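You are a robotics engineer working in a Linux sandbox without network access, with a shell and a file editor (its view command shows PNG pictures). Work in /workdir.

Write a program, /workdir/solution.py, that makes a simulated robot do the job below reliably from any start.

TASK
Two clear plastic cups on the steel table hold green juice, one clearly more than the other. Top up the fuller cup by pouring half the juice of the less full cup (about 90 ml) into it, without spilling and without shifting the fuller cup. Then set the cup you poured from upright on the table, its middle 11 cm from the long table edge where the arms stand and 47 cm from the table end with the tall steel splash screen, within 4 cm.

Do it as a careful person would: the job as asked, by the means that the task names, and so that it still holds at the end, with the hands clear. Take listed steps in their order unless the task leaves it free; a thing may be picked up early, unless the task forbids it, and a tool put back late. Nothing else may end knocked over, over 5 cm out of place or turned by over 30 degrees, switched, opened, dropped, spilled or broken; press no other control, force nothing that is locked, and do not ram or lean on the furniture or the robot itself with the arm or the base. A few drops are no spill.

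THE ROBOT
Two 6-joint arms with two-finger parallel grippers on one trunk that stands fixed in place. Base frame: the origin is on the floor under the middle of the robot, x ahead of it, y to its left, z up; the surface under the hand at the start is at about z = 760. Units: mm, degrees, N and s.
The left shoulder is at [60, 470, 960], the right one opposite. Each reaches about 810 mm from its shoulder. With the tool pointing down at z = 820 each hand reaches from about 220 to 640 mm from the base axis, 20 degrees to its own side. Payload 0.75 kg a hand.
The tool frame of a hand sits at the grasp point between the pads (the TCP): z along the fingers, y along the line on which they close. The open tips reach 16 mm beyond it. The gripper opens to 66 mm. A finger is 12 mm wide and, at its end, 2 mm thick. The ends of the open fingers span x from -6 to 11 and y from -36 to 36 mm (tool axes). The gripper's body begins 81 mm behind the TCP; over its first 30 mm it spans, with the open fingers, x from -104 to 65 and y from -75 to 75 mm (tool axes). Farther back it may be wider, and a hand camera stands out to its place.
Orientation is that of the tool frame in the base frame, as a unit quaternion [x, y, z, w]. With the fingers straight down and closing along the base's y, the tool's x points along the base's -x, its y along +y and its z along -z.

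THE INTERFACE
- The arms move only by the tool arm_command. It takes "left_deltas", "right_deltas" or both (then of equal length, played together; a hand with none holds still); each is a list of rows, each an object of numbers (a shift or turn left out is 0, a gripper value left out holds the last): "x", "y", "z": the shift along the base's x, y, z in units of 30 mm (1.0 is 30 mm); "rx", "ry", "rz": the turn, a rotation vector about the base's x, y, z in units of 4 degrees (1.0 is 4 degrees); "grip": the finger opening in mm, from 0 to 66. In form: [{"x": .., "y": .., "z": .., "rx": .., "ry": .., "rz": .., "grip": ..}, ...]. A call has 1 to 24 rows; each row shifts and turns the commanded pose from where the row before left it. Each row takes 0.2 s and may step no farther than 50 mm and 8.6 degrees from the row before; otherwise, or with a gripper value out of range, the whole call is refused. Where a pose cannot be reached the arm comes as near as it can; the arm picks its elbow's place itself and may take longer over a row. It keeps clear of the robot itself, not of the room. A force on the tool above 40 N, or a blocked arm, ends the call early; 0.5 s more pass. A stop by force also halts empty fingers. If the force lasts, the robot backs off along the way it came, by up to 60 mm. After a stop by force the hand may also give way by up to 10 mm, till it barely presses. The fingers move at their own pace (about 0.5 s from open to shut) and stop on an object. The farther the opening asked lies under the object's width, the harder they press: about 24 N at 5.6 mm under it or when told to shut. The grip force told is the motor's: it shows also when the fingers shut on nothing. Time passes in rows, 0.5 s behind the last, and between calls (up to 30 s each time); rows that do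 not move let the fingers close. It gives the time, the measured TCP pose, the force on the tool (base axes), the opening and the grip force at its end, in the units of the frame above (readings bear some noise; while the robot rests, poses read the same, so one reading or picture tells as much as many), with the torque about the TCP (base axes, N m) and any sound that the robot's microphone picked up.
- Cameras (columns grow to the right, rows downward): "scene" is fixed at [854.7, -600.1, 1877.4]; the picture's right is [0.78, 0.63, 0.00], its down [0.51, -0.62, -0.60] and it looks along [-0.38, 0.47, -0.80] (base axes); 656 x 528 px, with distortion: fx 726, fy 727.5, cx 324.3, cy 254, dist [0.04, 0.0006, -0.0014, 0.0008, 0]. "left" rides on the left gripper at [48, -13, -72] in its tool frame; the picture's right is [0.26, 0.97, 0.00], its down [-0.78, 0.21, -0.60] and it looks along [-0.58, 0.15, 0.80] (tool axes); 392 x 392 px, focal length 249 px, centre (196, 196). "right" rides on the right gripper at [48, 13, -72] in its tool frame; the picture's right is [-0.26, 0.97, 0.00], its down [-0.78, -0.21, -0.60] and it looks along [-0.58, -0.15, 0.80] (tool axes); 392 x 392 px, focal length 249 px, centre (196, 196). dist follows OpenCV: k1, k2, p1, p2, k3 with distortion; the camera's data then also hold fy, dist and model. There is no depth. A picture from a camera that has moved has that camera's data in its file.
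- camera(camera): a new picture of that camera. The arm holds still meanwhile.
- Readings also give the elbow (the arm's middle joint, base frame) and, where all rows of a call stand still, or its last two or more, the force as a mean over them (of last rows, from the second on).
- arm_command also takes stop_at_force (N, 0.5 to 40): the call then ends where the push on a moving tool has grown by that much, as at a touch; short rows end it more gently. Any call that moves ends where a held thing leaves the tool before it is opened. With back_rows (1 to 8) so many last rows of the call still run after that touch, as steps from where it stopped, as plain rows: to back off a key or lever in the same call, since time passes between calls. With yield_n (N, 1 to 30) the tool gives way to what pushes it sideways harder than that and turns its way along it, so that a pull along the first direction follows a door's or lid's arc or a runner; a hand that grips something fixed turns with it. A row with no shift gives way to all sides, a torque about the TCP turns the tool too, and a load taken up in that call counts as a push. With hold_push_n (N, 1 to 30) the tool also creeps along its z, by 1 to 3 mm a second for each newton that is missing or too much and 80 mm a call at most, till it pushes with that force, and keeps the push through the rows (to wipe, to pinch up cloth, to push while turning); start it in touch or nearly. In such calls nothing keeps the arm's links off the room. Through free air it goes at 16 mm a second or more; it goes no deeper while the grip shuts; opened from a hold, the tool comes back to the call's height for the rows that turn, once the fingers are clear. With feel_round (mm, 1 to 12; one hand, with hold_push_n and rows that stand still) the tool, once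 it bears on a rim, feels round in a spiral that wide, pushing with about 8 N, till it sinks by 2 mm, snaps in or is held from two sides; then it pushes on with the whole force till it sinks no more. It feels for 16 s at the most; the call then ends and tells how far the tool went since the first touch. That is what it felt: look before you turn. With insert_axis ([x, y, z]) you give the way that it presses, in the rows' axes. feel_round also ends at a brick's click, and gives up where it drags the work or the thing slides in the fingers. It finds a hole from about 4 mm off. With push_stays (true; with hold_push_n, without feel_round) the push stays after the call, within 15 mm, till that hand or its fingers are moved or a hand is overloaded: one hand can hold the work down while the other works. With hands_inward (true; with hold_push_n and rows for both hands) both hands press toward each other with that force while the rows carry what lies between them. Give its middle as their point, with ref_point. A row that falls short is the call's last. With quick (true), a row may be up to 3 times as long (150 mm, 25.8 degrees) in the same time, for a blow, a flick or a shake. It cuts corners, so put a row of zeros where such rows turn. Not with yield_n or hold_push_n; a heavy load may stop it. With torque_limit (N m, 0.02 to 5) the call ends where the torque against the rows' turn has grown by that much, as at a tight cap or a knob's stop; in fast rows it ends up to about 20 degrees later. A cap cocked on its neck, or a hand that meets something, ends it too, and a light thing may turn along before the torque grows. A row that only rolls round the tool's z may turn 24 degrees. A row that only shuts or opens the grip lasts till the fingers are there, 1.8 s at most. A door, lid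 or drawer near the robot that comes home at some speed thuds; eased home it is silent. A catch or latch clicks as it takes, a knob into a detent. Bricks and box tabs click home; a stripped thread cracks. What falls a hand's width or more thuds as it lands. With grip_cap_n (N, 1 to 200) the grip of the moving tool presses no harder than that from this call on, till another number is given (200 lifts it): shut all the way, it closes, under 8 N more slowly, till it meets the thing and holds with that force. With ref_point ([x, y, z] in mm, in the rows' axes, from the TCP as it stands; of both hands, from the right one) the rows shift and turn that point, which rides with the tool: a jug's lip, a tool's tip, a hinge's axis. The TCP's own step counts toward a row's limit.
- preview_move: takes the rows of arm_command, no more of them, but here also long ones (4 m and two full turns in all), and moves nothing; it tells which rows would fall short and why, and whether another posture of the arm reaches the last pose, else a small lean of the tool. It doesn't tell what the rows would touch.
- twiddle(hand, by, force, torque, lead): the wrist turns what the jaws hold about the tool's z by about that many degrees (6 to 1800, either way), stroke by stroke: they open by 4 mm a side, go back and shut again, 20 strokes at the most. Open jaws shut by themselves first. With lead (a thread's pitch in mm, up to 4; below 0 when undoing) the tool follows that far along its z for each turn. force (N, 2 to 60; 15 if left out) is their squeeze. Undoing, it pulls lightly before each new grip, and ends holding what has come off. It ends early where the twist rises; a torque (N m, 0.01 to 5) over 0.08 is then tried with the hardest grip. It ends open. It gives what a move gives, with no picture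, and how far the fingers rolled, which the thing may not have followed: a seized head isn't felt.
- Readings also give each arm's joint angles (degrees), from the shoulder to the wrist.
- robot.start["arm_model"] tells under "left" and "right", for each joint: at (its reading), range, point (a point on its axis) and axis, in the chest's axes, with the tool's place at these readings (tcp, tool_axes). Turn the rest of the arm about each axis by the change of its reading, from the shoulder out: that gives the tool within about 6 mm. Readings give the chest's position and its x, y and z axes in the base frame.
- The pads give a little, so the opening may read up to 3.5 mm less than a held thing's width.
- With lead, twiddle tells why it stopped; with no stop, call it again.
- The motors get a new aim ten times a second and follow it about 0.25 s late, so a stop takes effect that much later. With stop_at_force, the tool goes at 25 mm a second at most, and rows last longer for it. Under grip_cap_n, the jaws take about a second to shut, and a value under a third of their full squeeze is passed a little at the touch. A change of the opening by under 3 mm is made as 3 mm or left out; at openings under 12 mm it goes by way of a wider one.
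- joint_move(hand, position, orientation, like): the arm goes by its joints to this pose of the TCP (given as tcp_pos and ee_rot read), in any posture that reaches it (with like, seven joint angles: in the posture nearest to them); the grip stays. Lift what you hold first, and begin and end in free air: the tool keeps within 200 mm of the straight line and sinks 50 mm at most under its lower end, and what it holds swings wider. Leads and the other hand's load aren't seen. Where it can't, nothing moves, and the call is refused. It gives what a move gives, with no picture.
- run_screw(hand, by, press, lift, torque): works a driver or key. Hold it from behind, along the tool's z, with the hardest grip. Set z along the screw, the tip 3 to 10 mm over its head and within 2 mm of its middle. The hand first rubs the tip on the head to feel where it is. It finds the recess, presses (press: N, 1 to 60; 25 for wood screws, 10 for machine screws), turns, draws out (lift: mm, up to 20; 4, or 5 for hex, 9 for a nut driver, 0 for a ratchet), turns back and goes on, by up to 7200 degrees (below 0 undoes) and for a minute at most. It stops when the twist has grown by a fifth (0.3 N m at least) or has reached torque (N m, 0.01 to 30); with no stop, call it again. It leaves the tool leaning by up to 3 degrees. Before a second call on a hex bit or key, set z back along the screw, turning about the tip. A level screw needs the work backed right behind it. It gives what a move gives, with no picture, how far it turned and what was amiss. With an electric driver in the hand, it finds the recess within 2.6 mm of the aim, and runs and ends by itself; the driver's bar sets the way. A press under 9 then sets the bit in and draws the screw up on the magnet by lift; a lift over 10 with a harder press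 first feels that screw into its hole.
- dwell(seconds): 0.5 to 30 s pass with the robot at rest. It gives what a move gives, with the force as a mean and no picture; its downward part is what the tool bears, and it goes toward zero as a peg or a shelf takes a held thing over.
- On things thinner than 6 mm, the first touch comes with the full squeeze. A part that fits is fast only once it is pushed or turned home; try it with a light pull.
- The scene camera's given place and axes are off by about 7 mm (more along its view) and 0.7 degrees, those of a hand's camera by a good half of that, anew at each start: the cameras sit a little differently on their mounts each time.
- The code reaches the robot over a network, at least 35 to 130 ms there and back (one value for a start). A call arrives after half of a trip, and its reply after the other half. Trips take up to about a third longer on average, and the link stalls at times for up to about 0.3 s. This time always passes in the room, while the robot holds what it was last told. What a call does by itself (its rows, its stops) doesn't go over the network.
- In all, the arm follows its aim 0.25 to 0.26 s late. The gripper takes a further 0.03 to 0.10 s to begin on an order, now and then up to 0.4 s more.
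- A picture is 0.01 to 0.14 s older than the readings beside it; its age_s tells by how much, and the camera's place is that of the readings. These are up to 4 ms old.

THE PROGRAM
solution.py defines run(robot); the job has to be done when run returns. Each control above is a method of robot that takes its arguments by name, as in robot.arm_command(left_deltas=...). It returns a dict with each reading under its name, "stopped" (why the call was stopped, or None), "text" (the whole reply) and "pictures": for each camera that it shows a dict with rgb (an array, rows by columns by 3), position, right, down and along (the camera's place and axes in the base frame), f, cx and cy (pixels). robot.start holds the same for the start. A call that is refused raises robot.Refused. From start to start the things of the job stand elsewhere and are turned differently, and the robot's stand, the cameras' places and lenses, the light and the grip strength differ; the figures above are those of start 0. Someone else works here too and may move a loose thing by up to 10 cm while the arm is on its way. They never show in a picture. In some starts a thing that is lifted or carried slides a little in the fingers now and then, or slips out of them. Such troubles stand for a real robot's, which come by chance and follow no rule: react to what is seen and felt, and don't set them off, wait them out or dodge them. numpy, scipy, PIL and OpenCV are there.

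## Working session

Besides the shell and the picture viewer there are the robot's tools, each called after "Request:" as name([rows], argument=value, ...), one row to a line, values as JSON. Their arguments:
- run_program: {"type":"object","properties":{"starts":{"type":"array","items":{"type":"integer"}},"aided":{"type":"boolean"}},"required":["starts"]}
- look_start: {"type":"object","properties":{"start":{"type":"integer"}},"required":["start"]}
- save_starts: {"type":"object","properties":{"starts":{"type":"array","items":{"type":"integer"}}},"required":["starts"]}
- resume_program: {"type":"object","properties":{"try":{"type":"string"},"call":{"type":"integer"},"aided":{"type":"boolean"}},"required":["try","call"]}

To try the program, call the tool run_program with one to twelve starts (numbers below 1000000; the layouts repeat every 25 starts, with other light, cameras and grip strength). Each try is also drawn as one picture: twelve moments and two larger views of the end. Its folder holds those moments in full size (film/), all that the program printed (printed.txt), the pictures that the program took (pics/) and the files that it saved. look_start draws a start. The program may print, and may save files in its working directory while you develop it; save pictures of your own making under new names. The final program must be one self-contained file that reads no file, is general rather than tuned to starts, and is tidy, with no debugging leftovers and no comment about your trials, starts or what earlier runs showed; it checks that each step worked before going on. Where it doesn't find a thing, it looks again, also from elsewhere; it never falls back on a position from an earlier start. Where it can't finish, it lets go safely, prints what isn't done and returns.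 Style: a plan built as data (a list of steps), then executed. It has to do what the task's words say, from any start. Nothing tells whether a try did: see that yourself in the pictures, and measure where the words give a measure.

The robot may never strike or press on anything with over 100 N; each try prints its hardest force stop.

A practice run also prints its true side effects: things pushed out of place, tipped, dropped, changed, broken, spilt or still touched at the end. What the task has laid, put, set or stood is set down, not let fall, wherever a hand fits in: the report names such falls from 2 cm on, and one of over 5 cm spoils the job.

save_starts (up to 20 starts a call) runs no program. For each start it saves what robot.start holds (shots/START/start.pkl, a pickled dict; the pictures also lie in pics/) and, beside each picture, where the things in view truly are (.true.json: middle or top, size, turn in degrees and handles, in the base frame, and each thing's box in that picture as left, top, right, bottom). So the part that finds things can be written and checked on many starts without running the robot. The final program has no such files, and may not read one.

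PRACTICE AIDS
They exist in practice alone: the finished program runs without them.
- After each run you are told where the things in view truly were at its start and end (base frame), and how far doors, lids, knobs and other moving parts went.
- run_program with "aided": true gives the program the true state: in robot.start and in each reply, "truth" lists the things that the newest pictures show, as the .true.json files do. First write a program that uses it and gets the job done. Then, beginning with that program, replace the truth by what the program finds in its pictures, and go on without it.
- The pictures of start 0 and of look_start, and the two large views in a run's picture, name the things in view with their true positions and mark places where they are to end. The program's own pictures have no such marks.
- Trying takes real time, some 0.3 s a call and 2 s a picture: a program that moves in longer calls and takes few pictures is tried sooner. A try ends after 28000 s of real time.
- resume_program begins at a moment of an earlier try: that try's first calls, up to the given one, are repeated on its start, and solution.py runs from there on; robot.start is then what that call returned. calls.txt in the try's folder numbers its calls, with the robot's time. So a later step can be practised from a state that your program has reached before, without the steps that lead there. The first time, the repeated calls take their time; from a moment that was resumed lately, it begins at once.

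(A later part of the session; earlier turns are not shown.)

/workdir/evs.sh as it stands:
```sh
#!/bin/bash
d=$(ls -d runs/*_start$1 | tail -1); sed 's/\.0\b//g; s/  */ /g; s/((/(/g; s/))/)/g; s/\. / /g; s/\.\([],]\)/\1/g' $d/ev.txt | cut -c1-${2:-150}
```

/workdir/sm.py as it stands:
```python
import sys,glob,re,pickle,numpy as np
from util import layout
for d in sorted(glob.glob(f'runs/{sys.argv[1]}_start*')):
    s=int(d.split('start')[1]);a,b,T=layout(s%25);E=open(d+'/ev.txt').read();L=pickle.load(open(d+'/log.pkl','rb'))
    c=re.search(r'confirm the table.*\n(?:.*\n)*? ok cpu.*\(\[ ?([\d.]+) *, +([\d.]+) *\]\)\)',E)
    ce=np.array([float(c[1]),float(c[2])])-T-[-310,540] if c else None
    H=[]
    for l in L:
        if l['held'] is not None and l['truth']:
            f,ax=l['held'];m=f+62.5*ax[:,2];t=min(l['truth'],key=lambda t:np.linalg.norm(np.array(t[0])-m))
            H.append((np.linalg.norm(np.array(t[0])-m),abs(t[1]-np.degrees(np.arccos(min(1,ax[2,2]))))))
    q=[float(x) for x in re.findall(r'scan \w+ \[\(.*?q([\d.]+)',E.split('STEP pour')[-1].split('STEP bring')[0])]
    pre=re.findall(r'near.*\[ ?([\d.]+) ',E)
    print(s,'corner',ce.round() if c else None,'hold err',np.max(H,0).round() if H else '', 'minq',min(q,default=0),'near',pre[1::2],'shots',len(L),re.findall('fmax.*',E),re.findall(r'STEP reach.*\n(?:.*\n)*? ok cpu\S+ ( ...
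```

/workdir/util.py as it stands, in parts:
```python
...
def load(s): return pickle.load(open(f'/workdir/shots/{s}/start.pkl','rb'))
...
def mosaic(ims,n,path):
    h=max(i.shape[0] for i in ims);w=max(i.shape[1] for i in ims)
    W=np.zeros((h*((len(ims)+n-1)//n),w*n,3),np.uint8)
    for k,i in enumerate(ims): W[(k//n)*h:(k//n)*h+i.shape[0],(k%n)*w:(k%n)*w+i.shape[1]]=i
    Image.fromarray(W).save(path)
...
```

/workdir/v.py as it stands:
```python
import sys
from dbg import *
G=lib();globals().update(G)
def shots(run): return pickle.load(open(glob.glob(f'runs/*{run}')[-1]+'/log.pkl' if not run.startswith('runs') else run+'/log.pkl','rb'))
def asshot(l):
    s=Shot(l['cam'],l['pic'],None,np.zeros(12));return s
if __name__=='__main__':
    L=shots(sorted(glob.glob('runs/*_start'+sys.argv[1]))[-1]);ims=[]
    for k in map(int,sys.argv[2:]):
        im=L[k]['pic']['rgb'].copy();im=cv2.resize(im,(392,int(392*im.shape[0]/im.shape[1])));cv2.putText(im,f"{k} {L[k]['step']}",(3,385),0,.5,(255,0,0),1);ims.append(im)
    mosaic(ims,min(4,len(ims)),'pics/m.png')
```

Request:
run_program(starts=[402,403,408,409,411,413,415,418,420,421,310,319], aided=true)

```text
start 402: the program ran to its end; ended at 167 s after 72 calls; force stops 0; side effects: none; picture: runs/011_start402/film.png
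truly, at the start (base frame, mm): plastic cup middle [363.0, 90.0, 823.0], turned 83.0 degrees; plastic cup middle [402.0, -130.0, 823.0], turned 0.0 degrees; steel table top [560.0, 0.0, 760.0], turned -90.0 degrees; right juicer latch middle [489.0, 183.0, 890.0], turned to 0.0 degrees (shut 0.0, open 28.0); juicer lid middle [512.0, 267.0, 947.0], turned -90.0 degrees; pulp lump middle [408.0, 251.0, 795.0], turned 160.0 degrees; pulp box middle [406.0, 267.0, 805.0], turned -90.0 degrees; pulp lump middle [405.0, 271.0, 792.0], turned 99.0 degrees; juicer strainer middle [540.0, 261.0, 889.0], turned -90.0 degrees; wiping cloth middle [382.0, -298.0, 777.0], its own corners [[401.0, -363.0, 761.0], [460.0, -290.0, 763.0], [374.0, -202.0, 761.0], [334.0, -320.0, 761.0]], 23% lying open; left juicer latch middle [489.0, 351.0, 890.0], turned to 0.0 degrees (shut 0.0, open 28.0); juicer middle [534.0, 267.0, 835.0], turned -90.0 degrees
truly, at the end (base frame, mm): plastic cup middle [367.0, 71.0, 823.0], turned 85.0 degrees; plastic cup middle [402.0, -130.0, 823.0], turned 0.0 degrees; steel table top [560.0, 0.0, 760.0], turned -90.0 degrees; juicer lid middle [512.0, 267.0, 947.0], turned -90.0 degrees; right juicer latch middle [489.0, 183.0, 890.0], turned to 0.0 degrees (shut 0.0, open 28.0); pulp lump middle [408.0, 251.0, 795.0], turned 160.0 degrees; pulp lump middle [405.0, 271.0, 792.0], turned 99.0 degrees; left juicer latch middle [489.0, 351.0, 890.0], turned to 0.0 degrees (shut 0.0, open 28.0); pulp box middle [406.0, 267.0, 805.0], turned -90.0 degrees; wiping cloth middle [382.0, -298.0, 777.0], its own corners [[401.0, -363.0, 761.0], [460.0, -290.0, 763.0], [374.0, -202.0, 761.0], [334.0, -320.0, 761.0]], 23% lying open; pulp lump middle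 [409.0, 250.0, 779.0], turned -39.0 degrees; pulp lump middle [408.0, 279.0, 780.0], turned -89.0 degrees; pulp lump middle [437.0, 279.0, 797.0], turned -149.0 degrees; pulp lump middle [438.0, 249.0, 789.0], turned -108.0 degrees; juicer strainer middle [540.0, 261.0, 889.0], turned -90.0 degrees; yellow power lead middle [445.0, 530.0, 1003.0]
truly, parts that move: right juicer latch turns from 0 (shut) to 28 (open) degrees: 0 at the start, 0 to 0 on the way, 0 at the end; left juicer latch turns from 0 (shut) to 28 (open) degrees: 0 at the start, 0 to 0 on the way, 0 at the end; juicer speed dial turns from 0 (shut) to 90 (open) degrees: 0 at the start, 0 to 0 on the way, 0 at the end; film roll turns from 0 (shut) to 360 (open) degrees: -0 at the start, -0 to -0 on the way, -0 at the end; tool drawer slides from 0 (shut) to 340 (open) mm: 0 at the start, 0 to 0 on the way, 0 at the end
poured 85 ml of 171 ml
the cup stands 3 mm from its place

start 403: the program ran to its end; ended at 169 s after 78 calls; force stops 0; side effects: none; picture: runs/011_start403/film.png
truly, at the start (base frame, mm): plastic cup middle [405.0, -38.0, 823.0], turned 54.0 degrees; plastic cup middle [503.0, -187.0, 823.0], turned -6.0 degrees; steel table top [610.0, -50.0, 760.0], turned -90.0 degrees; right juicer latch middle [539.0, 133.0, 890.0], turned to 0.0 degrees (shut 0.0, open 28.0); juicer lid middle [562.0, 217.0, 947.0], turned -90.0 degrees; pulp lump middle [458.0, 200.0, 795.0], turned 160.0 degrees; pulp lump middle [455.0, 221.0, 792.0], turned 99.0 degrees; pulp box middle [457.0, 217.0, 805.0], turned -90.0 degrees; pulp lump middle [459.0, 200.0, 779.0], turned -39.0 degrees; pulp lump middle [458.0, 229.0, 780.0], turned -89.0 degrees; juicer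 strainer middle [590.0, 211.0, 889.0], turned -90.0 degrees; left juicer latch middle [539.0, 301.0, 890.0], turned to 0.0 degrees (shut 0.0, open 28.0); wiping cloth middle [432.0, -348.0, 777.0], its own corners [[451.0, -413.0, 761.0], [510.0, -340.0, 763.0], [424.0, -252.0, 761.0], [384.0, -370.0, 761.0]], 23% lying open; juicer middle [584.0, 217.0, 835.0], turned -90.0 degrees
truly, at the end (base frame, mm): plastic cup middle [412.0, 27.0, 823.0], turned 74.0 degrees; plastic cup middle [503.0, -187.0, 823.0], turned -6.0 degrees; steel table top [610.0, -50.0, 760.0], turned -90.0 degrees; juicer lid middle [562.0, 217.0, 947.0], turned -90.0 degrees; yellow power lead middle [495.0, 480.0, 1003.0]; left juicer latch middle [539.0, 301.0, 890.0], turned to 0.0 degrees (shut 0.0, open 28.0); pulp lump middle [455.0, 221.0, 792.0], turned 99.0 degrees; pulp lump middle [458.0, 200.0, 795.0], turned 160.0 degrees; pulp box middle [457.0, 217.0, 805.0], turned -90.0 degrees; right juicer latch middle [539.0, 133.0, 890.0], turned to 0.0 degrees (shut 0.0, open 28.0); pulp lump middle [458.0, 229.0, 780.0], turned -89.0 degrees; pulp lump middle [459.0, 200.0, 779.0], turned -39.0 degrees; wiping cloth middle [432.0, -348.0, 777.0], its own corners [[451.0, -413.0, 761.0], [510.0, -340.0, 763.0], [424.0, -252.0, 761.0], [384.0, -370.0, 761.0]], 23% lying open; pulp lump middle [488.0, 199.0, 789.0], turned -108.0 degrees; pulp lump middle [486.0, 201.0, 778.0], turned 62.0 degrees; juicer strainer middle [590.0, 211.0, 889.0], turned -90.0 degrees
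truly, parts that move: right juicer latch turns from 0 (shut) to 28 (open) degrees: 0 at the start, 0 to 0 on the way, 0 at the end; left juicer latch turns from 0 (shut) to 28 (open) degrees: 0 at the start, 0 to 0 on the way, 0 at the end; juicer speed dial turns from 0 (shut) to 90 (open) degrees: 0 at the start, 0 to 0 on the way, 0 at the end
poured 86 ml of 169 ml
the cup stands 5 mm from its place

start 408: the program ran to its end; ended at 193 s after 95 calls; force stops 0; side effects: none; picture: runs/011_start408/film.png
truly, at the start (base frame, mm): plastic cup middle [348.0, 38.0, 823.0], turned -173.0 degrees; plastic cup middle [514.0, -117.0, 823.0], turned -27.0 degrees; steel table top [610.0, 0.0, 760.0], turned -90.0 degrees; right juicer latch middle [539.0, 183.0, 890.0], turned to 0.0 degrees (shut 0.0, open 28.0); juicer lid middle [562.0, 267.0, 947.0], turned -90.0 degrees; pulp lump middle [458.0, 251.0, 795.0], turned 160.0 degrees; pulp lump middle [455.0, 271.0, 792.0], turned 99.0 degrees; pulp box middle [456.0, 267.0, 805.0], turned -90.0 degrees; wiping cloth middle [432.0, -298.0, 777.0], its own corners [[451.0, -363.0, 761.0], [510.0, -290.0, 763.0], [424.0, -202.0, 761.0], [384.0, -320.0, 761.0]], 23% lying open; left juicer latch middle [539.0, 351.0, 890.0], turned to 0.0 degrees (shut 0.0, open 28.0); juicer strainer middle [590.0, 261.0, 889.0], turned -90.0 degrees
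truly, at the end (base frame, mm): plastic cup middle [408.0, 66.0, 823.0], turned -141.0 degrees; plastic cup middle [514.0, -117.0, 823.0], turned -27.0 degrees; steel table top [610.0, 0.0, 760.0], turned -90.0 degrees; juicer lid middle [562.0, 267.0, 947.0], turned -90.0 degrees; right juicer latch middle [539.0, 183.0, 890.0], turned to 0.0 degrees (shut 0.0, open 28.0); pulp lump middle [458.0, 251.0, 795.0], turned 160.0 degrees; pulp lump middle [455.0, 271.0, 792.0], turned 99.0 degrees; pulp box middle [456.0, 267.0, 805.0], turned -90.0 degrees; wiping cloth middle [432.0, -298.0, 777.0], its own corners [[451.0, -363.0, 761.0], [510.0, -290.0, 763.0], [424.0, -202.0, 761.0], [384.0, -320.0, 761.0]], 23% lying open; left juicer latch middle [539.0, 351.0, 890.0], turned to 0.0 degrees (shut 0.0, open 28.0); pulp lump middle [459.0, 250.0, 779.0], turned -39.0 degrees; pulp lump middle [458.0, 279.0, 780.0], turned -89.0 degrees; pulp lump middle [487.0, 279.0, 797.0], turned -149.0 degrees; pulp lump middle [488.0, 249.0, 789.0], turned -108.0 degrees; yellow power lead middle [495.0, 530.0, 1003.0]; pulp lump middle [487.0, 283.0, 782.0], turned 10.0 degrees
truly, parts that move: right juicer latch turns from 0 (shut) to 28 (open) degrees: 0 at the start, 0 to 0 on the way, 0 at the end; left juicer latch turns from 0 (shut) to 28 (open) degrees: 0 at the start, 0 to 0 on the way, 0 at the end; juicer speed dial turns from 0 (shut) to 90 (open) degrees: 0 at the start, 0 to 0 on the way, 0 at the end; film roll turns from 0 (shut) to 360 (open) degrees: -0 at the start, -0 to -0 on the way, -0 at the end; tool drawer slides from 0 (shut) to 340 (open) mm: 0 at the start, 0 to 0 on the way, 0 at the end
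pour: the fuller cup is not seen where it was
poured 85 ml of 168 ml
the cup stands 3 mm from its place

start 409: the program ran to its end; ended at 192 s after 91 calls; force stops 0; side effects: none; picture: runs/011_start409/film.png
truly, at the start (base frame, mm): plastic cup middle [328.0, 99.0, 823.0], turned -1.0 degrees; plastic cup middle [404.0, -51.0, 823.0], turned -178.0 degrees; steel table top [560.0, 50.0, 760.0], turned -90.0 degrees; juicer lid middle [512.0, 317.0, 947.0], turned -90.0 degrees; right juicer latch middle [489.0, 233.0, 890.0], turned to 0.0 degrees (shut 0.0, open 28.0); left juicer latch middle [489.0, 401.0, 890.0], turned to 0.0 degrees (shut 0.0, open 28.0); juicer strainer middle [540.0, 311.0, 889.0], turned -90.0 degrees; pulp box middle [407.0, 317.0, 805.0], turned -90.0 degrees; juicer middle [534.0, 317.0, 835.0], turned -90.0 degrees; yellow power lead middle [445.0, 580.0, 1003.0]; plastic cup middle [541.0, 454.0, 823.0], turned 110.0 degrees; wiping cloth middle [382.0, -248.0, 777.0], its own corners [[401.0, -313.0, 761.0], [460.0, -240.0, 763.0], [374.0, -152.0, 761.0], [334.0, -270.0, 761.0]], 23% lying open; juicer speed dial middle [633.0, 373.0, 830.0], turned to 0.0 degrees (shut 0.0, open 90.0); plastic cup middle [693.0, 317.0, 823.0], turned 90.0 degrees; plastic cup middle [685.0, -36.0, 914.0], turned 75.0 degrees; plastic cup middle [685.0, -36.0, 884.0], turned 75.0 degrees
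truly, at the end (base frame, mm): plastic cup middle [369.0, 121.0, 823.0], turned 1.0 degrees; plastic cup middle [404.0, -51.0, 823.0], turned -178.0 degrees; steel table top [560.0, 50.0, 760.0], turned -90.0 degrees; juicer lid middle [512.0, 317.0, 947.0], turned -90.0 degrees; right juicer latch middle [489.0, 233.0, 890.0], turned to 0.0 degrees (shut 0.0, open 28.0); pulp lump middle [408.0, 300.0, 795.0], turned 160.0 degrees; wiping cloth middle [382.0, -248.0, 777.0], its own corners [[401.0, -313.0, 761.0], [460.0, -240.0, 763.0], [374.0, -152.0, 761.0], [334.0, -270.0, 761.0]], 23% lying open; pulp lump middle [405.0, 321.0, 792.0], turned 99.0 degrees; pulp box middle [407.0, 317.0, 805.0], turned -90.0 degrees; pulp lump middle [409.0, 300.0, 779.0], turned -39.0 degrees; left juicer latch middle [489.0, 401.0, 890.0], turned to 0.0 degrees (shut 0.0, open 28.0); pulp lump middle [408.0, 329.0, 780.0], turned -89.0 degrees; film roll middle [406.0, -562.0, 1152.0], turned to -0.0 degrees (shut 0.0, open 360.0); pulp lump middle [437.0, 329.0, 797.0], turned -149.0 degrees; pulp lump middle [438.0, 299.0, 789.0], turned -108.0 degrees; juicer strainer middle [540.0, 311.0, 889.0], turned -90.0 degrees
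truly, parts that move: right juicer latch turns from 0 (shut) to 28 (open) degrees: 0 at the start, 0 to 0 on the way, 0 at the end; left juicer latch turns from 0 (shut) to 28 (open) degrees: 0 at the start, 0 to 0 on the way, 0 at the end; juicer speed dial turns from 0 (shut) to 90 (open) degrees: 0 at the start, 0 to 0 on the way, 0 at the end; film roll turns from 0 (shut) to 360 (open) degrees: -0 at the start, -0 to -0 on the way, -0 at the end
poured 91 ml of 170 ml
the cup stands 6 mm from its place

start 411: the program ran to its end; ended at 171 s after 74 calls; force stops 0; side effects: none; picture: runs/011_start411/film.png
truly, at the start (base frame, mm): plastic cup middle [465.0, 32.0, 823.0], turned 56.0 degrees; plastic cup middle [501.0, -115.0, 823.0], turned 42.0 degrees; steel table top [660.0, 0.0, 760.0], turned -90.0 degrees; right juicer latch middle [589.0, 183.0, 890.0], turned to 0.0 degrees (shut 0.0, open 28.0); juicer lid middle [612.0, 267.0, 947.0], turned -90.0 degrees; pulp lump middle [508.0, 251.0, 795.0], turned 160.0 degrees; pulp lump middle [505.0, 271.0, 792.0], turned 99.0 degrees; pulp box middle [506.0, 267.0, 805.0], turned -90.0 degrees; pulp lump middle [509.0, 250.0, 779.0], turned -39.0 degrees; pulp lump middle [537.0, 283.0, 782.0], turned 10.0 degrees; left juicer latch middle [589.0, 351.0, 890.0], turned to 0.0 degrees (shut 0.0, open 28.0); juicer strainer middle [640.0, 261.0, 889.0], turned -90.0 degrees
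truly, at the end (base frame, mm): plastic cup middle [463.0, 68.0, 823.0], turned 73.0 degrees; plastic cup middle [501.0, -115.0, 823.0], turned 42.0 degrees; steel table top [660.0, 0.0, 760.0], turned -90.0 degrees; wiping cloth middle [482.0, -298.0, 777.0], its own corners [[501.0, -363.0, 761.0], [560.0, -290.0, 763.0], [474.0, -202.0, 761.0], [434.0, -320.0, 761.0]], 23% lying open; pulp lump middle [508.0, 251.0, 795.0], turned 160.0 degrees; pulp lump middle [505.0, 271.0, 792.0], turned 99.0 degrees; juicer lid middle [612.0, 267.0, 947.0], turned -90.0 degrees; pulp box middle [506.0, 267.0, 805.0], turned -90.0 degrees; right juicer latch middle [589.0, 183.0, 890.0], turned to 0.0 degrees (shut 0.0, open 28.0); pulp lump middle [509.0, 250.0, 779.0], turned -39.0 degrees; pulp lump middle [508.0, 279.0, 780.0], turned -89.0 degrees; left juicer latch middle [589.0, 351.0, 890.0], turned to 0.0 degrees (shut 0.0, open 28.0); pulp lump middle [537.0, 279.0, 797.0], turned -149.0 degrees; pulp lump middle [538.0, 249.0, 789.0], turned -108.0 degrees; pulp lump middle [536.0, 252.0, 778.0], turned 62.0 degrees
truly, parts that move: right juicer latch turns from 0 (shut) to 28 (open) degrees: 0 at the start, 0 to 0 on the way, 0 at the end; left juicer latch turns from 0 (shut) to 28 (open) degrees: 0 at the start, 0 to 0 on the way, 0 at the end; tool drawer slides from 0 (shut) to 340 (open) mm: 0 at the start, 0 to 0 on the way, 0 at the end
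poured 84 ml of 171 ml
the cup stands 3 mm from its place

start 413: the program ran to its end; ended at 205 s after 93 calls; force stops 0; side effects: none; picture: runs/011_start413/film.png
truly, at the start (base frame, mm): plastic cup middle [310.0, 74.0, 823.0], turned 10.0 degrees; plastic cup middle [393.0, -92.0, 823.0], turned 83.0 degrees; steel table top [560.0, 0.0, 760.0], turned -90.0 degrees; juicer lid middle [512.0, 267.0, 947.0], turned -90.0 degrees; right juicer latch middle [489.0, 183.0, 890.0], turned to 0.0 degrees (shut 0.0, open 28.0); left juicer latch middle [489.0, 351.0, 890.0], turned to 0.0 degrees (shut 0.0, open 28.0); juicer strainer middle [540.0, 261.0, 889.0], turned -90.0 degrees; pulp box middle [407.0, 267.0, 805.0], turned -90.0 degrees; wiping cloth middle [382.0, -298.0, 777.0], its own corners [[401.0, -363.0, 761.0], [460.0, -290.0, 763.0], [374.0, -202.0, 761.0], [334.0, -320.0, 761.0]], 23% lying open; juicer middle [534.0, 267.0, 835.0], turned -90.0 degrees; yellow power lead middle [445.0, 530.0, 1003.0]; plastic cup middle [685.0, -86.0, 914.0], turned 75.0 degrees
truly, at the end (base frame, mm): plastic cup middle [367.0, 70.0, 823.0], turned 68.0 degrees; plastic cup middle [393.0, -92.0, 823.0], turned 83.0 degrees; steel table top [560.0, 0.0, 760.0], turned -90.0 degrees; juicer lid middle [512.0, 267.0, 947.0], turned -90.0 degrees; right juicer latch middle [489.0, 183.0, 890.0], turned to 0.0 degrees (shut 0.0, open 28.0); pulp lump middle [408.0, 250.0, 795.0], turned 160.0 degrees; pulp lump middle [405.0, 271.0, 792.0], turned 99.0 degrees; left juicer latch middle [489.0, 351.0, 890.0], turned to 0.0 degrees (shut 0.0, open 28.0); pulp box middle [407.0, 267.0, 805.0], turned -90.0 degrees; wiping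 cloth middle [382.0, -298.0, 777.0], its own corners [[401.0, -363.0, 761.0], [460.0, -290.0, 763.0], [374.0, -202.0, 761.0], [334.0, -320.0, 761.0]], 23% lying open; pulp lump middle [409.0, 250.0, 779.0], turned -39.0 degrees; pulp lump middle [408.0, 279.0, 780.0], turned -89.0 degrees; pulp lump middle [437.0, 279.0, 797.0], turned -149.0 degrees; yellow power lead middle [445.0, 530.0, 1003.0]; juicer strainer middle [540.0, 261.0, 889.0], turned -90.0 degrees; juicer middle [534.0, 267.0, 835.0], turned -90.0 degrees
truly, parts that move: right juicer latch turns from 0 (shut) to 28 (open) degrees: 0 at the start, 0 to 0 on the way, 0 at the end; left juicer latch turns from 0 (shut) to 28 (open) degrees: 0 at the start, 0 to 0 on the way, 0 at the end; juicer speed dial turns from 0 (shut) to 90 (open) degrees: 0 at the start, 0 to 0 on the way, 0 at the end; film roll turns from 0 (shut) to 360 (open) degrees: -0 at the start, -0 to -0 on the way, -0 at the end
carry: the fuller cup is not seen where it was
pour: the cup has slid in the fingers
poured 81 ml of 169 ml
the cup stands 3 mm from its place

start 415: the program ran to its end; ended at 173 s after 78 calls; force stops 0; side effects: none; picture: runs/011_start415/film.png
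truly, at the start (base frame, mm): plastic cup middle [407.0, 100.0, 823.0], turned -45.0 degrees; plastic cup middle [471.0, -108.0, 823.0], turned 162.0 degrees; steel table top [560.0, 0.0, 760.0], turned -90.0 degrees; right juicer latch middle [489.0, 183.0, 890.0], turned to 0.0 degrees (shut 0.0, open 28.0); juicer lid middle [512.0, 267.0, 947.0], turned -90.0 degrees; pulp lump middle [408.0, 250.0, 795.0], turned 160.0 degrees; pulp box middle [407.0, 267.0, 805.0], turned -90.0 degrees; pulp lump middle [405.0, 271.0, 792.0], turned 99.0 degrees; juicer strainer middle [540.0, 261.0, 889.0], turned -90.0 degrees; wiping cloth middle [382.0, -298.0, 777.0], its own corners [[401.0, -363.0, 761.0], [460.0, -290.0, 763.0], [374.0, -202.0, 761.0], [334.0, -320.0, 761.0]], 23% lying open; left juicer latch middle [489.0, 351.0, 890.0], turned to 0.0 degrees (shut 0.0, open 28.0); juicer middle [534.0, 267.0, 835.0], turned -90.0 degrees; plastic cup middle [685.0, -86.0, 914.0], turned 75.0 degrees
truly, at the end (base frame, mm): plastic cup middle [360.0, 73.0, 823.0], turned -62.0 degrees; plastic cup middle [471.0, -108.0, 823.0], turned 162.0 degrees; steel table top [560.0, 0.0, 760.0], turned -90.0 degrees; juicer lid middle [512.0, 267.0, 947.0], turned -90.0 degrees; right juicer latch middle [489.0, 183.0, 890.0], turned to 0.0 degrees (shut 0.0, open 28.0); pulp lump middle [408.0, 250.0, 795.0], turned 160.0 degrees; pulp lump middle [405.0, 271.0, 792.0], turned 99.0 degrees; pulp box middle [407.0, 267.0, 805.0], turned -90.0 degrees; left juicer latch middle [489.0, 351.0, 890.0], turned to 0.0 degrees (shut 0.0, open 28.0); wiping cloth middle [382.0, -298.0, 777.0], its own corners [[401.0, -363.0, 761.0], [460.0, -290.0, 763.0], [374.0, -202.0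, 761.0], [334.0, -320.0, 761.0]], 23% lying open; pulp lump middle [409.0, 250.0, 779.0], turned -39.0 degrees; pulp lump middle [408.0, 279.0, 780.0], turned -89.0 degrees; pulp lump middle [437.0, 279.0, 797.0], turned -149.0 degrees; pulp lump middle [438.0, 249.0, 789.0], turned -108.0 degrees; juicer strainer middle [540.0, 261.0, 889.0], turned -90.0 degrees; yellow power lead middle [445.0, 530.0, 1003.0]
truly, parts that move: right juicer latch turns from 0 (shut) to 28 (open) degrees: 0 at the start, 0 to 0 on the way, 0 at the end; left juicer latch turns from 0 (shut) to 28 (open) degrees: 0 at the start, 0 to 0 on the way, 0 at the end; juicer speed dial turns from 0 (shut) to 90 (open) degrees: 0 at the start, 0 to 0 on the way, 0 at the end; film roll turns from 0 (shut) to 360 (open) degrees: -0 at the start, -0 to -0 on the way, -0 at the end
poured 82 ml of 169 ml
the cup stands 2 mm from its place

start 418: the program ran to its end; ended at 209 s after 96 calls; force stops 0; side effects: none; picture: runs/011_start418/film.png
truly, at the start (base frame, mm): plastic cup middle [353.0, 48.0, 823.0], turned 113.0 degrees; plastic cup middle [493.0, -133.0, 823.0], turned 68.0 degrees; steel table top [560.0, 0.0, 760.0], turned -90.0 degrees; right juicer latch middle [489.0, 183.0, 890.0], turned to 0.0 degrees (shut 0.0, open 28.0); juicer lid middle [512.0, 267.0, 947.0], turned -90.0 degrees; pulp lump middle [408.0, 250.0, 795.0], turned 160.0 degrees; pulp box middle [407.0, 267.0, 805.0], turned -90.0 degrees; pulp lump middle [405.0, 271.0, 792.0], turned 99.0 degrees; juicer strainer middle [540.0, 261.0, 889.0], turned -90.0 degrees; wiping cloth middle [382.0, -298.0, 777.0], its own corners [[401.0, -363.0, 761.0], [460.0, -290.0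, 763.0], [374.0, -202.0, 761.0], [334.0, -320.0, 761.0]], 23% lying open; juicer middle [534.0, 267.0, 835.0], turned -90.0 degrees
truly, at the end (base frame, mm): plastic cup middle [369.0, 78.0, 823.0], turned 129.0 degrees; plastic cup middle [493.0, -133.0, 823.0], turned 68.0 degrees; steel table top [560.0, 0.0, 760.0], turned -90.0 degrees; juicer lid middle [512.0, 267.0, 947.0], turned -90.0 degrees; right juicer latch middle [489.0, 183.0, 890.0], turned to 0.0 degrees (shut 0.0, open 28.0); pulp lump middle [408.0, 250.0, 795.0], turned 160.0 degrees; pulp box middle [407.0, 267.0, 805.0], turned -90.0 degrees; wiping cloth middle [382.0, -298.0, 777.0], its own corners [[401.0, -363.0, 761.0], [460.0, -290.0, 763.0], [374.0, -202.0, 761.0], [334.0, -320.0, 761.0]], 23% lying open; pulp lump middle [409.0, 250.0, 779.0], turned -39.0 degrees; pulp lump middle [437.0, 279.0, 797.0], turned -149.0 degrees; pulp lump middle [438.0, 249.0, 789.0], turned -108.0 degrees; juicer strainer middle [540.0, 261.0, 889.0], turned -90.0 degrees; pulp lump middle [436.0, 251.0, 778.0], turned 62.0 degrees; juicer middle [534.0, 267.0, 835.0], turned -90.0 degrees; film roll middle [406.0, -612.0, 1152.0], turned to -0.0 degrees (shut 0.0, open 360.0); cup sealer middle [402.0, -608.0, 970.0], turned -90.0 degrees
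truly, parts that move: right juicer latch turns from 0 (shut) to 28 (open) degrees: 0 at the start, 0 to 0 on the way, 0 at the end; juicer speed dial turns from 0 (shut) to 90 (open) degrees: 0 at the start, 0 to 0 on the way, 0 at the end; left juicer latch turns from 0 (shut) to 28 (open) degrees: 0 at the start, 0 to 0 on the way, 0 at the end; film roll turns from 0 (shut) to 360 (open) degrees: -0 at the start, -0 to -0 on the way, -0 at the end
pour: the fuller cup is not seen where it was
poured 88 ml of 171 ml
the cup stands 4 mm from its place

start 420: the program ran to its end; ended at 347 s after 223 calls; force stops 0; side effects: none; picture: runs/011_start420/film.png
truly, at the start (base frame, mm): plastic cup middle [316.0, 108.0, 823.0], turned 24.0 degrees; plastic cup middle [403.0, -52.0, 823.0], turned 14.0 degrees; steel table top [560.0, 50.0, 760.0], turned -90.0 degrees; right juicer latch middle [489.0, 233.0, 890.0], turned to 0.0 degrees (shut 0.0, open 28.0); juicer lid middle [512.0, 317.0, 947.0], turned -90.0 degrees; juicer strainer middle [540.0, 311.0, 889.0], turned -90.0 degrees; left juicer latch middle [489.0, 401.0, 890.0], turned to 0.0 degrees (shut 0.0, open 28.0); pulp box middle [406.0, 317.0, 805.0], turned -90.0 degrees; wiping cloth middle [382.0, -248.0, 777.0], its own corners [[401.0, -313.0, 761.0], [460.0, -240.0, 763.0], [374.0, -152.0, 761.0], [334.0, -270.0, 761.0]], 23% lying open; juicer middle [534.0, 317.0, 835.0], turned -90.0 degrees; yellow power lead middle [445.0, 580.0, 1003.0]
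truly, at the end (base frame, mm): plastic cup middle [370.0, 110.0, 823.0], turned -2.0 degrees; plastic cup middle [403.0, -52.0, 823.0], turned 14.0 degrees; steel table top [560.0, 50.0, 760.0], turned -90.0 degrees; juicer lid middle [512.0, 317.0, 947.0], turned -90.0 degrees; right juicer latch middle [489.0, 233.0, 890.0], turned to 0.0 degrees (shut 0.0, open 28.0); pulp lump middle [408.0, 301.0, 795.0], turned 160.0 degrees; wiping cloth middle [382.0, -248.0, 777.0], its own corners [[401.0, -313.0, 761.0], [460.0, -240.0, 763.0], [374.0, -152.0, 761.0], [334.0, -270.0, 761.0]], 23% lying open; pulp lump middle [405.0, 321.0, 792.0], turned 99.0 degrees; pulp box middle [406.0, 317.0, 805.0], turned -90.0 degrees; pulp lump middle [409.0, 300.0, 779.0], turned -39.0 degrees; left juicer latch middle [489.0, 401.0, 890.0], turned to 0.0 degrees (shut 0.0, open 28.0); film roll middle [406.0, -562.0, 1152.0], turned to -0.0 degrees (shut 0.0, open 360.0); pulp lump middle [408.0, 329.0, 780.0], turned -89.0 degrees; pulp lump middle [437.0, 329.0, 797.0], turned -149.0 degrees; pulp lump middle [438.0, 299.0, 789.0], turned -108.0 degrees; juicer strainer middle [540.0, 311.0, 889.0], turned -90.0 degrees
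truly, parts that move: right juicer latch turns from 0 (shut) to 28 (open) degrees: 0 at the start, 0 to 0 on the way, 0 at the end; left juicer latch turns from 0 (shut) to 28 (open) degrees: 0 at the start, 0 to 0 on the way, 0 at the end; juicer speed dial turns from 0 (shut) to 90 (open) degrees: 0 at the start, 0 to 0 on the way, 0 at the end; film roll turns from 0 (shut) to 360 (open) degrees: -0 at the start, -0 to -0 on the way, -0 at the end; tool drawer slides from 0 (shut) to 340 (open) mm: 0 at the start, 0 to 0 on the way, 0 at the end
pour: the cup hung by the fingertips
poured 88 ml of 173 ml
the cup stands 6 mm from its place

start 421: the program ran to its end; ended at 228 s after 103 calls; force stops 0; side effects: none; picture: runs/011_start421/film.png
truly, at the start (base frame, mm): plastic cup middle [410.0, -46.0, 823.0], turned -31.0 degrees; plastic cup middle [597.0, -156.0, 823.0], turned -158.0 degrees; steel table top [660.0, -50.0, 760.0], turned -90.0 degrees; right juicer latch middle [589.0, 133.0, 890.0], turned to 0.0 degrees (shut 0.0, open 28.0); juicer lid middle [612.0, 217.0, 947.0], turned -90.0 degrees; wiping cloth middle [482.0, -348.0, 777.0], its own corners [[501.0, -413.0, 761.0], [560.0, -340.0, 763.0], [474.0, -252.0, 761.0], [434.0, -370.0, 761.0]], 23% lying open; pulp lump middle [508.0, 201.0, 795.0], turned 160.0 degrees; pulp lump middle [505.0, 221.0, 792.0], turned 99.0 degrees; pulp box middle [506.0, 217.0, 805.0], turned -90.0 degrees; pulp lump middle [509.0, 200.0, 779.0], turned -39.0 degrees; pulp lump middle [537.0, 233.0, 782.0], turned 10.0 degrees; juicer strainer middle [640.0, 211.0, 889.0], turned -90.0 degrees; left juicer latch middle [589.0, 301.0, 890.0], turned to 0.0 degrees (shut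 0.0, open 28.0)
truly, at the end (base frame, mm): plastic cup middle [462.0, 20.0, 823.0], turned -13.0 degrees; plastic cup middle [597.0, -156.0, 823.0], turned -158.0 degrees; steel table top [660.0, -50.0, 760.0], turned -90.0 degrees; yellow power lead middle [545.0, 480.0, 1003.0]; pulp lump middle [505.0, 221.0, 792.0], turned 99.0 degrees; wiping cloth middle [482.0, -348.0, 777.0], its own corners [[501.0, -413.0, 761.0], [560.0, -340.0, 763.0], [474.0, -252.0, 761.0], [434.0, -370.0, 761.0]], 23% lying open; pulp lump middle [508.0, 201.0, 795.0], turned 160.0 degrees; pulp box middle [506.0, 217.0, 805.0], turned -90.0 degrees; juicer lid middle [612.0, 217.0, 947.0], turned -90.0 degrees; pulp lump middle [508.0, 229.0, 780.0], turned -89.0 degrees; left juicer latch middle [589.0, 301.0, 890.0], turned to 0.0 degrees (shut 0.0, open 28.0); pulp lump middle [509.0, 200.0, 779.0], turned -39.0 degrees; pulp lump middle [537.0, 229.0, 797.0], turned -149.0 degrees; right juicer latch middle [589.0, 133.0, 890.0], turned to 0.0 degrees (shut 0.0, open 28.0); pulp lump middle [538.0, 199.0, 789.0], turned -108.0 degrees
truly, parts that move: right juicer latch turns from 0 (shut) to 28 (open) degrees: 0 at the start, 0 to 0 on the way, 0 at the end; left juicer latch turns from 0 (shut) to 28 (open) degrees: 0 at the start, 0 to 0 on the way, 0 at the end; tool drawer slides from 0 (shut) to 340 (open) mm: 0 at the start, 0 to 0 on the way, 0 at the end; film roll turns from 0 (shut) to 360 (open) degrees: -0 at the start, -0 to -0 on the way, -0 at the end; sealer drawer slides from 0 (shut) to 125 (open) mm: 0 at the start, 0 to 0 on the way, 0 at the end; golden syrup bottle flip lid turns from 0 (shut) to 150 (open) degrees: -0 at the start, -0 to -0 on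 the way, -0 at the end
pour: the fuller cup is not seen where it was
poured 86 ml of 169 ml
the cup stands 6 mm from its place

start 310: the program ran to its end; ended at 160 s after 69 calls; force stops 0; side effects: none; picture: runs/011_start310/film.png
truly, at the start (base frame, mm): plastic cup middle [408.0, 51.0, 823.0], turned -139.0 degrees; plastic cup middle [477.0, -117.0, 823.0], turned -107.0 degrees; steel table top [560.0, 0.0, 760.0], turned -90.0 degrees; right juicer latch middle [489.0, 183.0, 890.0], turned to 0.0 degrees (shut 0.0, open 28.0); juicer lid middle [512.0, 267.0, 947.0], turned -90.0 degrees; pulp lump middle [408.0, 250.0, 795.0], turned 160.0 degrees; pulp box middle [407.0, 267.0, 805.0], turned -90.0 degrees; pulp lump middle [405.0, 271.0, 792.0], turned 99.0 degrees; juicer strainer middle [540.0, 261.0, 889.0], turned -90.0 degrees; left juicer latch middle [489.0, 351.0, 890.0], turned to 0.0 degrees (shut 0.0, open 28.0); juicer middle [534.0, 267.0, 835.0], turned -90.0 degrees; wiping cloth middle [382.0, -298.0, 777.0], its own corners [[401.0, -363.0, 761.0], [460.0, -290.0, 763.0], [374.0, -202.0, 761.0], [334.0, -320.0, 761.0]], 23% lying open; yellow power lead middle [445.0, 530.0, 1003.0]
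truly, at the end (base frame, mm): plastic cup middle [361.0, 87.0, 823.0], turned -125.0 degrees; plastic cup middle [477.0, -117.0, 823.0], turned -107.0 degrees; steel table top [560.0, 0.0, 760.0], turned -90.0 degrees; juicer lid middle [512.0, 267.0, 947.0], turned -90.0 degrees; right juicer latch middle [489.0, 183.0, 890.0], turned to 0.0 degrees (shut 0.0, open 28.0); pulp lump middle [408.0, 250.0, 795.0], turned 160.0 degrees; left juicer latch middle [489.0, 351.0, 890.0], turned to 0.0 degrees (shut 0.0, open 28.0); pulp lump middle [405.0, 271.0, 792.0], turned 99.0 degrees; pulp box middle [407.0, 267.0, 805.0], turned -90.0 degrees; pulp lump middle [409.0, 250.0, 779.0], turned -39.0 degrees; pulp lump middle [408.0, 279.0, 780.0], turned -89.0 degrees; wiping cloth middle [382.0, -298.0, 777.0], its own corners [[401.0, -363.0, 761.0], [460.0, -290.0, 763.0], [374.0, -202.0, 761.0], [334.0, -320.0, 761.0]], 23% lying open; pulp lump middle [437.0, 279.0, 797.0], turned -149.0 degrees; pulp lump middle [438.0, 249.0, 789.0], turned -108.0 degrees; yellow power lead middle [445.0, 530.0, 1003.0]; juicer strainer middle [540.0, 261.0, 889.0], turned -90.0 degrees
truly, parts that move: right juicer latch turns from 0 (shut) to 28 (open) degrees: 0 at the start, 0 to 0 on the way, 0 at the end; left juicer latch turns from 0 (shut) to 28 (open) degrees: 0 at the start, 0 to 0 on the way, 0 at the end; juicer speed dial turns from 0 (shut) to 90 (open) degrees: 0 at the start, 0 to 0 on the way, 0 at the end; film roll turns from 0 (shut) to 360 (open) degrees: -0 at the start, -0 to -0 on the way, -0 at the end; tool drawer slides from 0 (shut) to 340 (open) mm: 0 at the start, 0 to 0 on the way, 0 at the end
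poured 88 ml of 169 ml
the cup stands 5 mm from its place

start 319: the program ran to its end; ended at 176 s after 82 calls; force stops 0; side effects: none; picture: runs/011_start319/film.png
truly, at the start (base frame, mm): plastic cup middle [480.0, 100.0, 823.0], turned 163.0 degrees; plastic cup middle [469.0, -99.0, 823.0], turned -70.0 degrees; steel table top [560.0, 0.0, 760.0], turned -90.0 degrees; juicer lid middle [512.0, 267.0, 947.0], turned -90.0 degrees; right juicer latch middle [489.0, 183.0, 890.0], turned to 0.0 degrees (shut 0.0, open 28.0); juicer strainer middle [540.0, 261.0, 889.0], turned -90.0 degrees; pulp lump middle [408.0, 250.0, 795.0], turned 160.0 degrees; left juicer latch middle [489.0, 351.0, 890.0], turned to 0.0 degrees (shut 0.0, open 28.0); pulp box middle [407.0, 267.0, 805.0], turned -90.0 degrees; juicer middle [534.0, 267.0, 835.0], turned -90.0 degrees; wiping cloth middle [382.0, -298.0, 777.0], its own corners [[401.0, -363.0, 761.0], [460.0, -290.0, 763.0], [374.0, -202.0, 761.0], [334.0, -320.0, 761.0]], 23% lying open; yellow power lead middle [445.0, 530.0, 1003.0]; plastic cup middle [541.0, 404.0, 823.0], turned 110.0 degrees; juicer speed dial middle [633.0, 323.0, 830.0], turned to 0.0 degrees (shut 0.0, open 90.0)
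truly, at the end (base frame, mm): plastic cup middle [368.0, 73.0, 823.0], turned 137.0 degrees; plastic cup middle [469.0, -99.0, 823.0], turned -70.0 degrees; steel table top [560.0, 0.0, 760.0], turned -90.0 degrees; juicer lid middle [512.0, 267.0, 947.0], turned -90.0 degrees; right juicer latch middle [489.0, 183.0, 890.0], turned to 0.0 degrees (shut 0.0, open 28.0); left juicer latch middle [489.0, 351.0, 890.0], turned to 0.0 degrees (shut 0.0, open 28.0); wiping cloth middle [382.0, -298.0, 777.0], its own corners [[401.0, -363.0, 761.0], [460.0, -290.0, 763.0], [374.0, -202.0, 761.0], [334.0, -320.0, 761.0]], 23% lying open; juicer strainer middle [540.0, 261.0, 889.0], turned -90.0 degrees; yellow power lead middle [445.0, 530.0, 1003.0]; juicer middle [534.0, 267.0, 835.0], turned -90.0 degrees; film roll middle [406.0, -612.0, 1152.0], turned to -0.0 degrees (shut 0.0, open 360.0); cup sealer middle [402.0, -608.0, 970.0], turned -90.0 degrees; measuring jug middle [584.0, -363.0, 875.0], turned 69.0 degrees
truly, parts that move: right juicer latch turns from 0 (shut) to 28 (open) degrees: 0 at the start, 0 to 0 on the way, 0 at the end; left juicer latch turns from 0 (shut) to 28 (open) degrees: 0 at the start, 0 to 0 on the way, 0 at the end; juicer speed dial turns from 0 (shut) to 90 (open) degrees: 0 at the start, 0 to 0 on the way, 0 at the end; film roll turns from 0 (shut) to 360 (open) degrees: -0 at the start, -0 to -0 on the way, -0 at the end
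poured 89 ml of 173 ml
the cup stands 2 mm from its place
```

```bash
cd /workdir && python3 sm.py 011; ./evs.sh 420 | cut -c1-165 | grep -v '^ low' | sed -n '17,66p'
```

```text
310 corner [-3.  8.] hold err [9. 3.] minq 0.77 near ['72.1'] shots 26 ['fmax 27'] ["('right', (-45.0), 'pitch 33')"]
319 corner [4. 4.] hold err [14.  7.] minq 0.46 near ['80.6'] shots 25 ['fmax 32'] ["('left', (75.0), 'pitch 50')"]
402 corner [0. 1.] hold err [7. 2.] minq 0.87 near ['70.'] shots 26 ['fmax 22'] ["('right', (-30.0), 'pitch 33')"]
403 corner [0. 3.] hold err [7. 2.] minq 0.85 near ['69.'] shots 26 ['fmax 26'] ["('right', (-60.0), 'pitch 33')"]
408 corner [-5. -6.] hold err [5. 2.] minq 0.79 near ['64.6'] shots 32 ['fmax 28'] ["('right', (-60.0), 'pitch 33')"]
409 corner [ 6. -7.] hold err [18.  8.] minq 0.78 near ['75.'] shots 29 ['fmax 25'] ["('right', (15.0), 'pitch 33')"]
411 corner [ 5. -4.] hold err [12.  2.] minq 0.53 near ['71.2'] shots 26 ['fmax 31'] ["('right', (-30.0), 'pitch 33')"]
413 corner [ 4. -1.] hold err [21. 12.] minq 0.83 near ['83.1'] shots 35 ['fmax 26'] ["('right', (-45.0), 'pitch 33')"]
415 corner [6. 3.] hold err [24.  9.] minq 0.81 near ['73.8'] shots 25 ['fmax 27'] ["('right', (0.0), 'pitch 33')"]
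418 corner [6. 6.] hold err [7. 2.] minq 0.83 near ['80.3'] shots 34 ['fmax 27'] ["('right', (-60.0), 'pitch 42')"]
420 corner [ 1. -5.] hold err [25. 12.] minq 0.85 near ['78.7', '73.2'] shots 34 ['fmax 30'] ["('right', (0.0), 'pitch 33')"]
421 corner [ 1. -4.] hold err [12.  4.] minq 0.77 near ['76.5'] shots 34 ['fmax 29'] ["('right', (-60.0), 'pitch 42')"]
STEP confirm the table t49
 ok cpu0 ([([256.9, 583.4]), ([244.3, 587.2])], ([250.6, 585.3])
STEP reach t49
 shot 7 right t57 [([316, 108, 823], 0), ([403, -52, 823], 0)]
 scan right [([309.2, 112.7, 849.3]), 'L52.1 q0.60')]
 ok cpu2.7 ('right', (30), 'pitch 33')
STEP grasp t57
 shot 8 right t61 [([316, 108, 823], 0), ([403, -52, 823], 0)]
 near [-0.5 0.1 -0.1] [78.7 14.3 0 26.8 53.5]
 near [-0.5 0.1 -0.1] [78.7 14.3 0 26.8 55.8]
 ok cpu0.3 5.6
STEP lift t64
 ok cpu0 
STEP carry t66
 shot 9 left t73 [([305, 108, 831], 12), ([403, -52, 823], 0)]
 scan left [([402.2, -45.3, 848 ]), 'L74.1 q0.99')]
 ok cpu1.2 Way(merit=(36.68907080840779), room=(41.63188275547179), heading=(-45), height=30, bow=40)
STEP pour t79
 shot 10 left t80 [([309, 51, 827], 11), ([403, -52, 823], 0)]
 scan left [([398.8, -47.9, 850.1]), 'L74 q0.98')]
 held [304.2 46.9 850.2] tilt 0.4 ([ 8.9, 3.7, -25.5]), 'a27 d7.3 L53.5 q0.67') gap 5.2 poured 0
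 shot 11 left t95 [([367, 112, 858], 8), ([403, -52, 823], 0)]
 held [362.7 117.4 855 ] tilt 0.8 ([-0.8, -2.1, 1.7]), 'a3 d1 L52.5 q0.60') gap 4.5 poured 0
 shot 12 left t102 [([367, 111, 845], 8), ([403, -52, 823], 0)]
 held [362.7 114.8 843 ] tilt 0.2 ([ 1.3, -7.8, 2.3]), 'a8 d6.8 L51.3 q0.74') gap 4.5 poured 0
FAILED the cup hung by the fingertips
STEP reach t117
 shot 13 right t124 [([368, 113, 823], 0), ([403, -52, 823], 0)]
 scan right [([356 , 119.2, 852.6]), 'L51.9 q0.84')]
 shot 14 right t136 [([368, 113, 823], 0), ([403, -52, 823], 0)]
 scan right [([360 , 117.9, 849.6]), 'L52.3 q0.60')]
 ok cpu4.8 ('right', (0), 'pitch 33')
STEP grasp t136
 shot 15 right t144 [([368, 113, 823], 0), ([403, -52, 823], 0)]
 near [-0.2 -0.1 -0.3] [75 15.8 0 46.8 90.7]
 near [-0.2 -0.1 -0.3] [73.2 15.8 0 46.8 86 ]
 ok cpu0.3 6.6
STEP lift t152
 ok cpu0.1 
STEP carry t158
 shot 16 left t165 [([369, 112, 861], 3), ([403, -52, 823], 0)]
 scan left [([399.2, -48 , 850.6]), 'L74 q0.93')]
 ok cpu1.2 Way(merit=(35.77962403766523), room=(38.4663787114429), heading=(-45), height=30, bow=0)
STEP pour t174
 shot 17 left t179 [([315, 42, 867], 6), ([403, -52, 823], 0)]
 scan left [([398.5, -47.1, 851.1]), 'L74.1 q0.99')]
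 held [310.8 45.2 856.9] tilt 1.6 ([-2.2, -0.4, 10.6]), 'a11 d4.2 L52.4 q0.87') gap 5.6 poured 0
 shot 18 left t187 [([325, 34, 899], 26), ([403, -52, 823], 0)]
 held [323 36.1 896.4] tilt 25.1 ([-2 , -1 , 1.4]), 'a2 d1.7 L51.3 q0.90') gap 5.6 poured 0
 held [323 36.1 896.4] tilt 25.1 ([-2 , -1 , 1.4]), 'a2 d1.7 L51.3 q0.90') gap 5.6 poured 0
```

```bash
cd /workdir && cat > sl.py <<'E'
import sys,glob,pickle,numpy as np
for d in sys.argv[1:]:
    d=sorted(glob.glob('runs/*'+d))[-1];L=pickle.load(open(d+'/log.pkl','rb'));out=[]
    for k,l in enumerate(L):
        if l['held'] is not None and l['truth']:
            f,ax=l['held'];m=f+62.5*ax[:,2];t=min(l['truth'],key=lambda t:np.linalg.norm(np.array(t[0])-m))
            e=np.array(t[0])-m
            out.append('%s%.0f:%d,%d,%d/%d'%(l['step'][0],l['t'],*np.round(e),round(t[1]-np.degrees(np.arccos(min(1,ax[2,2]))))))
    print(d[5:],' '.join(out))
E
python3 sl.py 409 413 415 420 319 411 402; for s in 409 413 415 420 411; do ./evs.sh $s | grep -A4 'STEP grasp' | grep ' ok' | tr '\n' ' '; ./evs.sh $s | grep -o 'gap [0-9.]*' | uniq | tr '\n' ' '; echo; done
```

```text
011_start409 c83:-9,7,-14/8 p89:1,11,-15/8 p94:2,8,1/1 p98:0,6,2/0 p106:1,8,4/-1 p110:2,8,3/-1 p114:2,9,4/0 p118:2,8,4/0 p122:2,8,5/0 p126:3,8,3/-1 p129:2,8,4/-1 p132:2,8,5/-1 p135:1,8,4/0 p138:2,8,4/-1 p141:3,8,4/-1 p144:3,8,5/0 c154:3,7,-2/0 s167:-4,3,1/0 s169:-2,4,0/0
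011_start413 c75:-5,2,-2/2 c75:-5,2,-2/2 c79:-5,3,-1/2 c83:-4,2,-2/2 p87:0,7,-3/6 p92:-6,1,3/3 p96:-1,13,-7/2 c115:2,13,-16/11 p117:2,11,-16/12 p123:2,1,-3/0 p127:1,1,-4/0 p135:3,1,-2/-1 p138:3,0,-4/-1 p141:1,2,-4/-2 p145:1,1,-4/-1 p148:2,2,-3/-2 p152:1,1,-4/-2 p155:2,2,-4/-2 p159:2,2,-3/-2 p161:1,2,-4/-2 p163:1,2,-4/-1 p166:1,2,-3/-2 c176:7,-3,1/0 s181:2,3,-1/1 s183:3,-1,-2/0
011_start415 c72:-12,11,-18/9 p78:3,16,-17/9 p85:1,-1,-4/1 p89:0,3,-5/3 p98:-4,-2,-2/1 p102:-4,-2,-3/1 p106:-5,-2,-3/1 p109:-5,-1,-2/1 p112:-5,-1,-3/1 p116:-4,-2,-3/1 p119:-5,0,-3/1 p122:-5,-1,-2/1 c131:-2,-2,5/1 s147:-1,-2,1/1 s153:-6,-3,-1/1
011_start420 c73:-5,-7,-23/12 p80:5,4,-23/11 p95:4,-5,3/7 p102:4,-4,2/8 c165:3,-9,11/1 p179:4,-3,10/4 p187:2,-2,3/1 p195:3,-3,1/0 p208:4,-1,2/0 p216:5,-2,2/0 p224:4,-2,2/0 p233:5,-1,3/0 p241:5,-1,3/0 p249:7,1,2/0 p256:8,1,2/-1 p264:8,1,2/-1 p272:7,2,2/0 p279:7,2,3/0 c296:11,-1,-2/3 s315:3,-4,0/3 s322:6,-1,0/1
011_start319 c74:-2,-13,-5/7 p83:-9,-6,-7/6 p89:-1,-5,-1/2 p93:2,-3,0/1 p101:1,-2,0/0 p106:2,-2,1/-1 p111:1,-2,-1/-1 p115:1,-3,-1/-1 p118:1,-2,-1/0 p122:1,-3,-1/-1 p126:2,-2,-1/0 p130:1,-2,0/0 c140:2,-3,0/0 s150:3,0,2/0 s152:1,-1,1/-1
011_start411 c75:-10,6,-2/2 p79:-10,4,-2/2 p84:-8,0,0/2 p87:-8,4,1/1 p94:-10,1,0/-1 p98:-9,2,1/0 p103:-9,1,0/0 p106:-11,2,1/0 p110:-10,1,2/-1 p114:-10,2,1/0 p117:-10,2,2/-1 p120:-10,2,1/0 p123:-9,1,1/-1 c132:-7,2,-2/1 s144:-6,-1,0/0 s147:-3,-2,-4/1
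011_start402 c76:-5,5,-1/2 p81:-4,6,-1/2 p85:2,-4,-5/0 p89:3,-5,-4/0 p96:1,-5,-3/0 p99:1,-5,-3/-1 p102:1,-4,-4/0 p106:2,-5,-4/0 p109:1,-5,-4/0 p112:0,-4,-5/0 p116:1,-4,-5/0 p119:1,-5,-5/0 p121:1,-5,-5/0 c131:0,-1,5/1 s144:4,-2,-1/0 s145:5,-3,1/1
 ok cpu0.4 5.6 gap 4.1 gap 3.9 gap 3.8 gap 3.7 
 ok cpu0.2 4.6 gap 3.8 gap 4.9 gap 4.6 gap 4.3 
 ok cpu0.1 5.8 gap 4.4 gap 4.1 gap 3.9 
 ok cpu0.3 5.6  ok cpu0.3 6.6 gap 5.2 gap 4.5 gap 5.6 gap 4.5 gap 4.2 gap 3.5 
 ok cpu0.4 5.6 gap 5.2 gap 5 gap 4.8 
```

```bash
cd /workdir && python3 v.py 420 8 9 10 12 && cp pics/m.png pics/m1.png && python3 v.py 415 8 9 10 12 && python3 -c "
from util import *
mosaic([np.array(Image.open('pics/m1.png')),np.array(Image.open('pics/m.png'))],1,'pics/m.png')"; sed -n '14,40p' runs/011_start420/calls.txt | cut -c1-200
```

```text
14 56.9 s camera
15 59.1 s arm_command
16 61.0 s arm_command
17 61.1 s camera
18 63.2 s arm_command
19 64.4 s arm_command
20 66.1 s arm_command
21 69.8 s arm_command
22 72.9 s arm_command
23 73.0 s camera
24 78.9 s arm_command
25 79.7 s arm_command
26 79.8 s camera
27 82.7 s arm_command
28 83.5 s arm_command
29 86.4 s arm_command
30 90.9 s arm_command
31 95.1 s arm_command
32 95.2 s camera
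33 98.3 s arm_command
34 99.1 s arm_command
35 99.9 s arm_command
36 100.8 s arm_command
37 101.9 s arm_command
38 102.0 s camera
39 104.1 s arm_command
40 105.1 s arm_command
```

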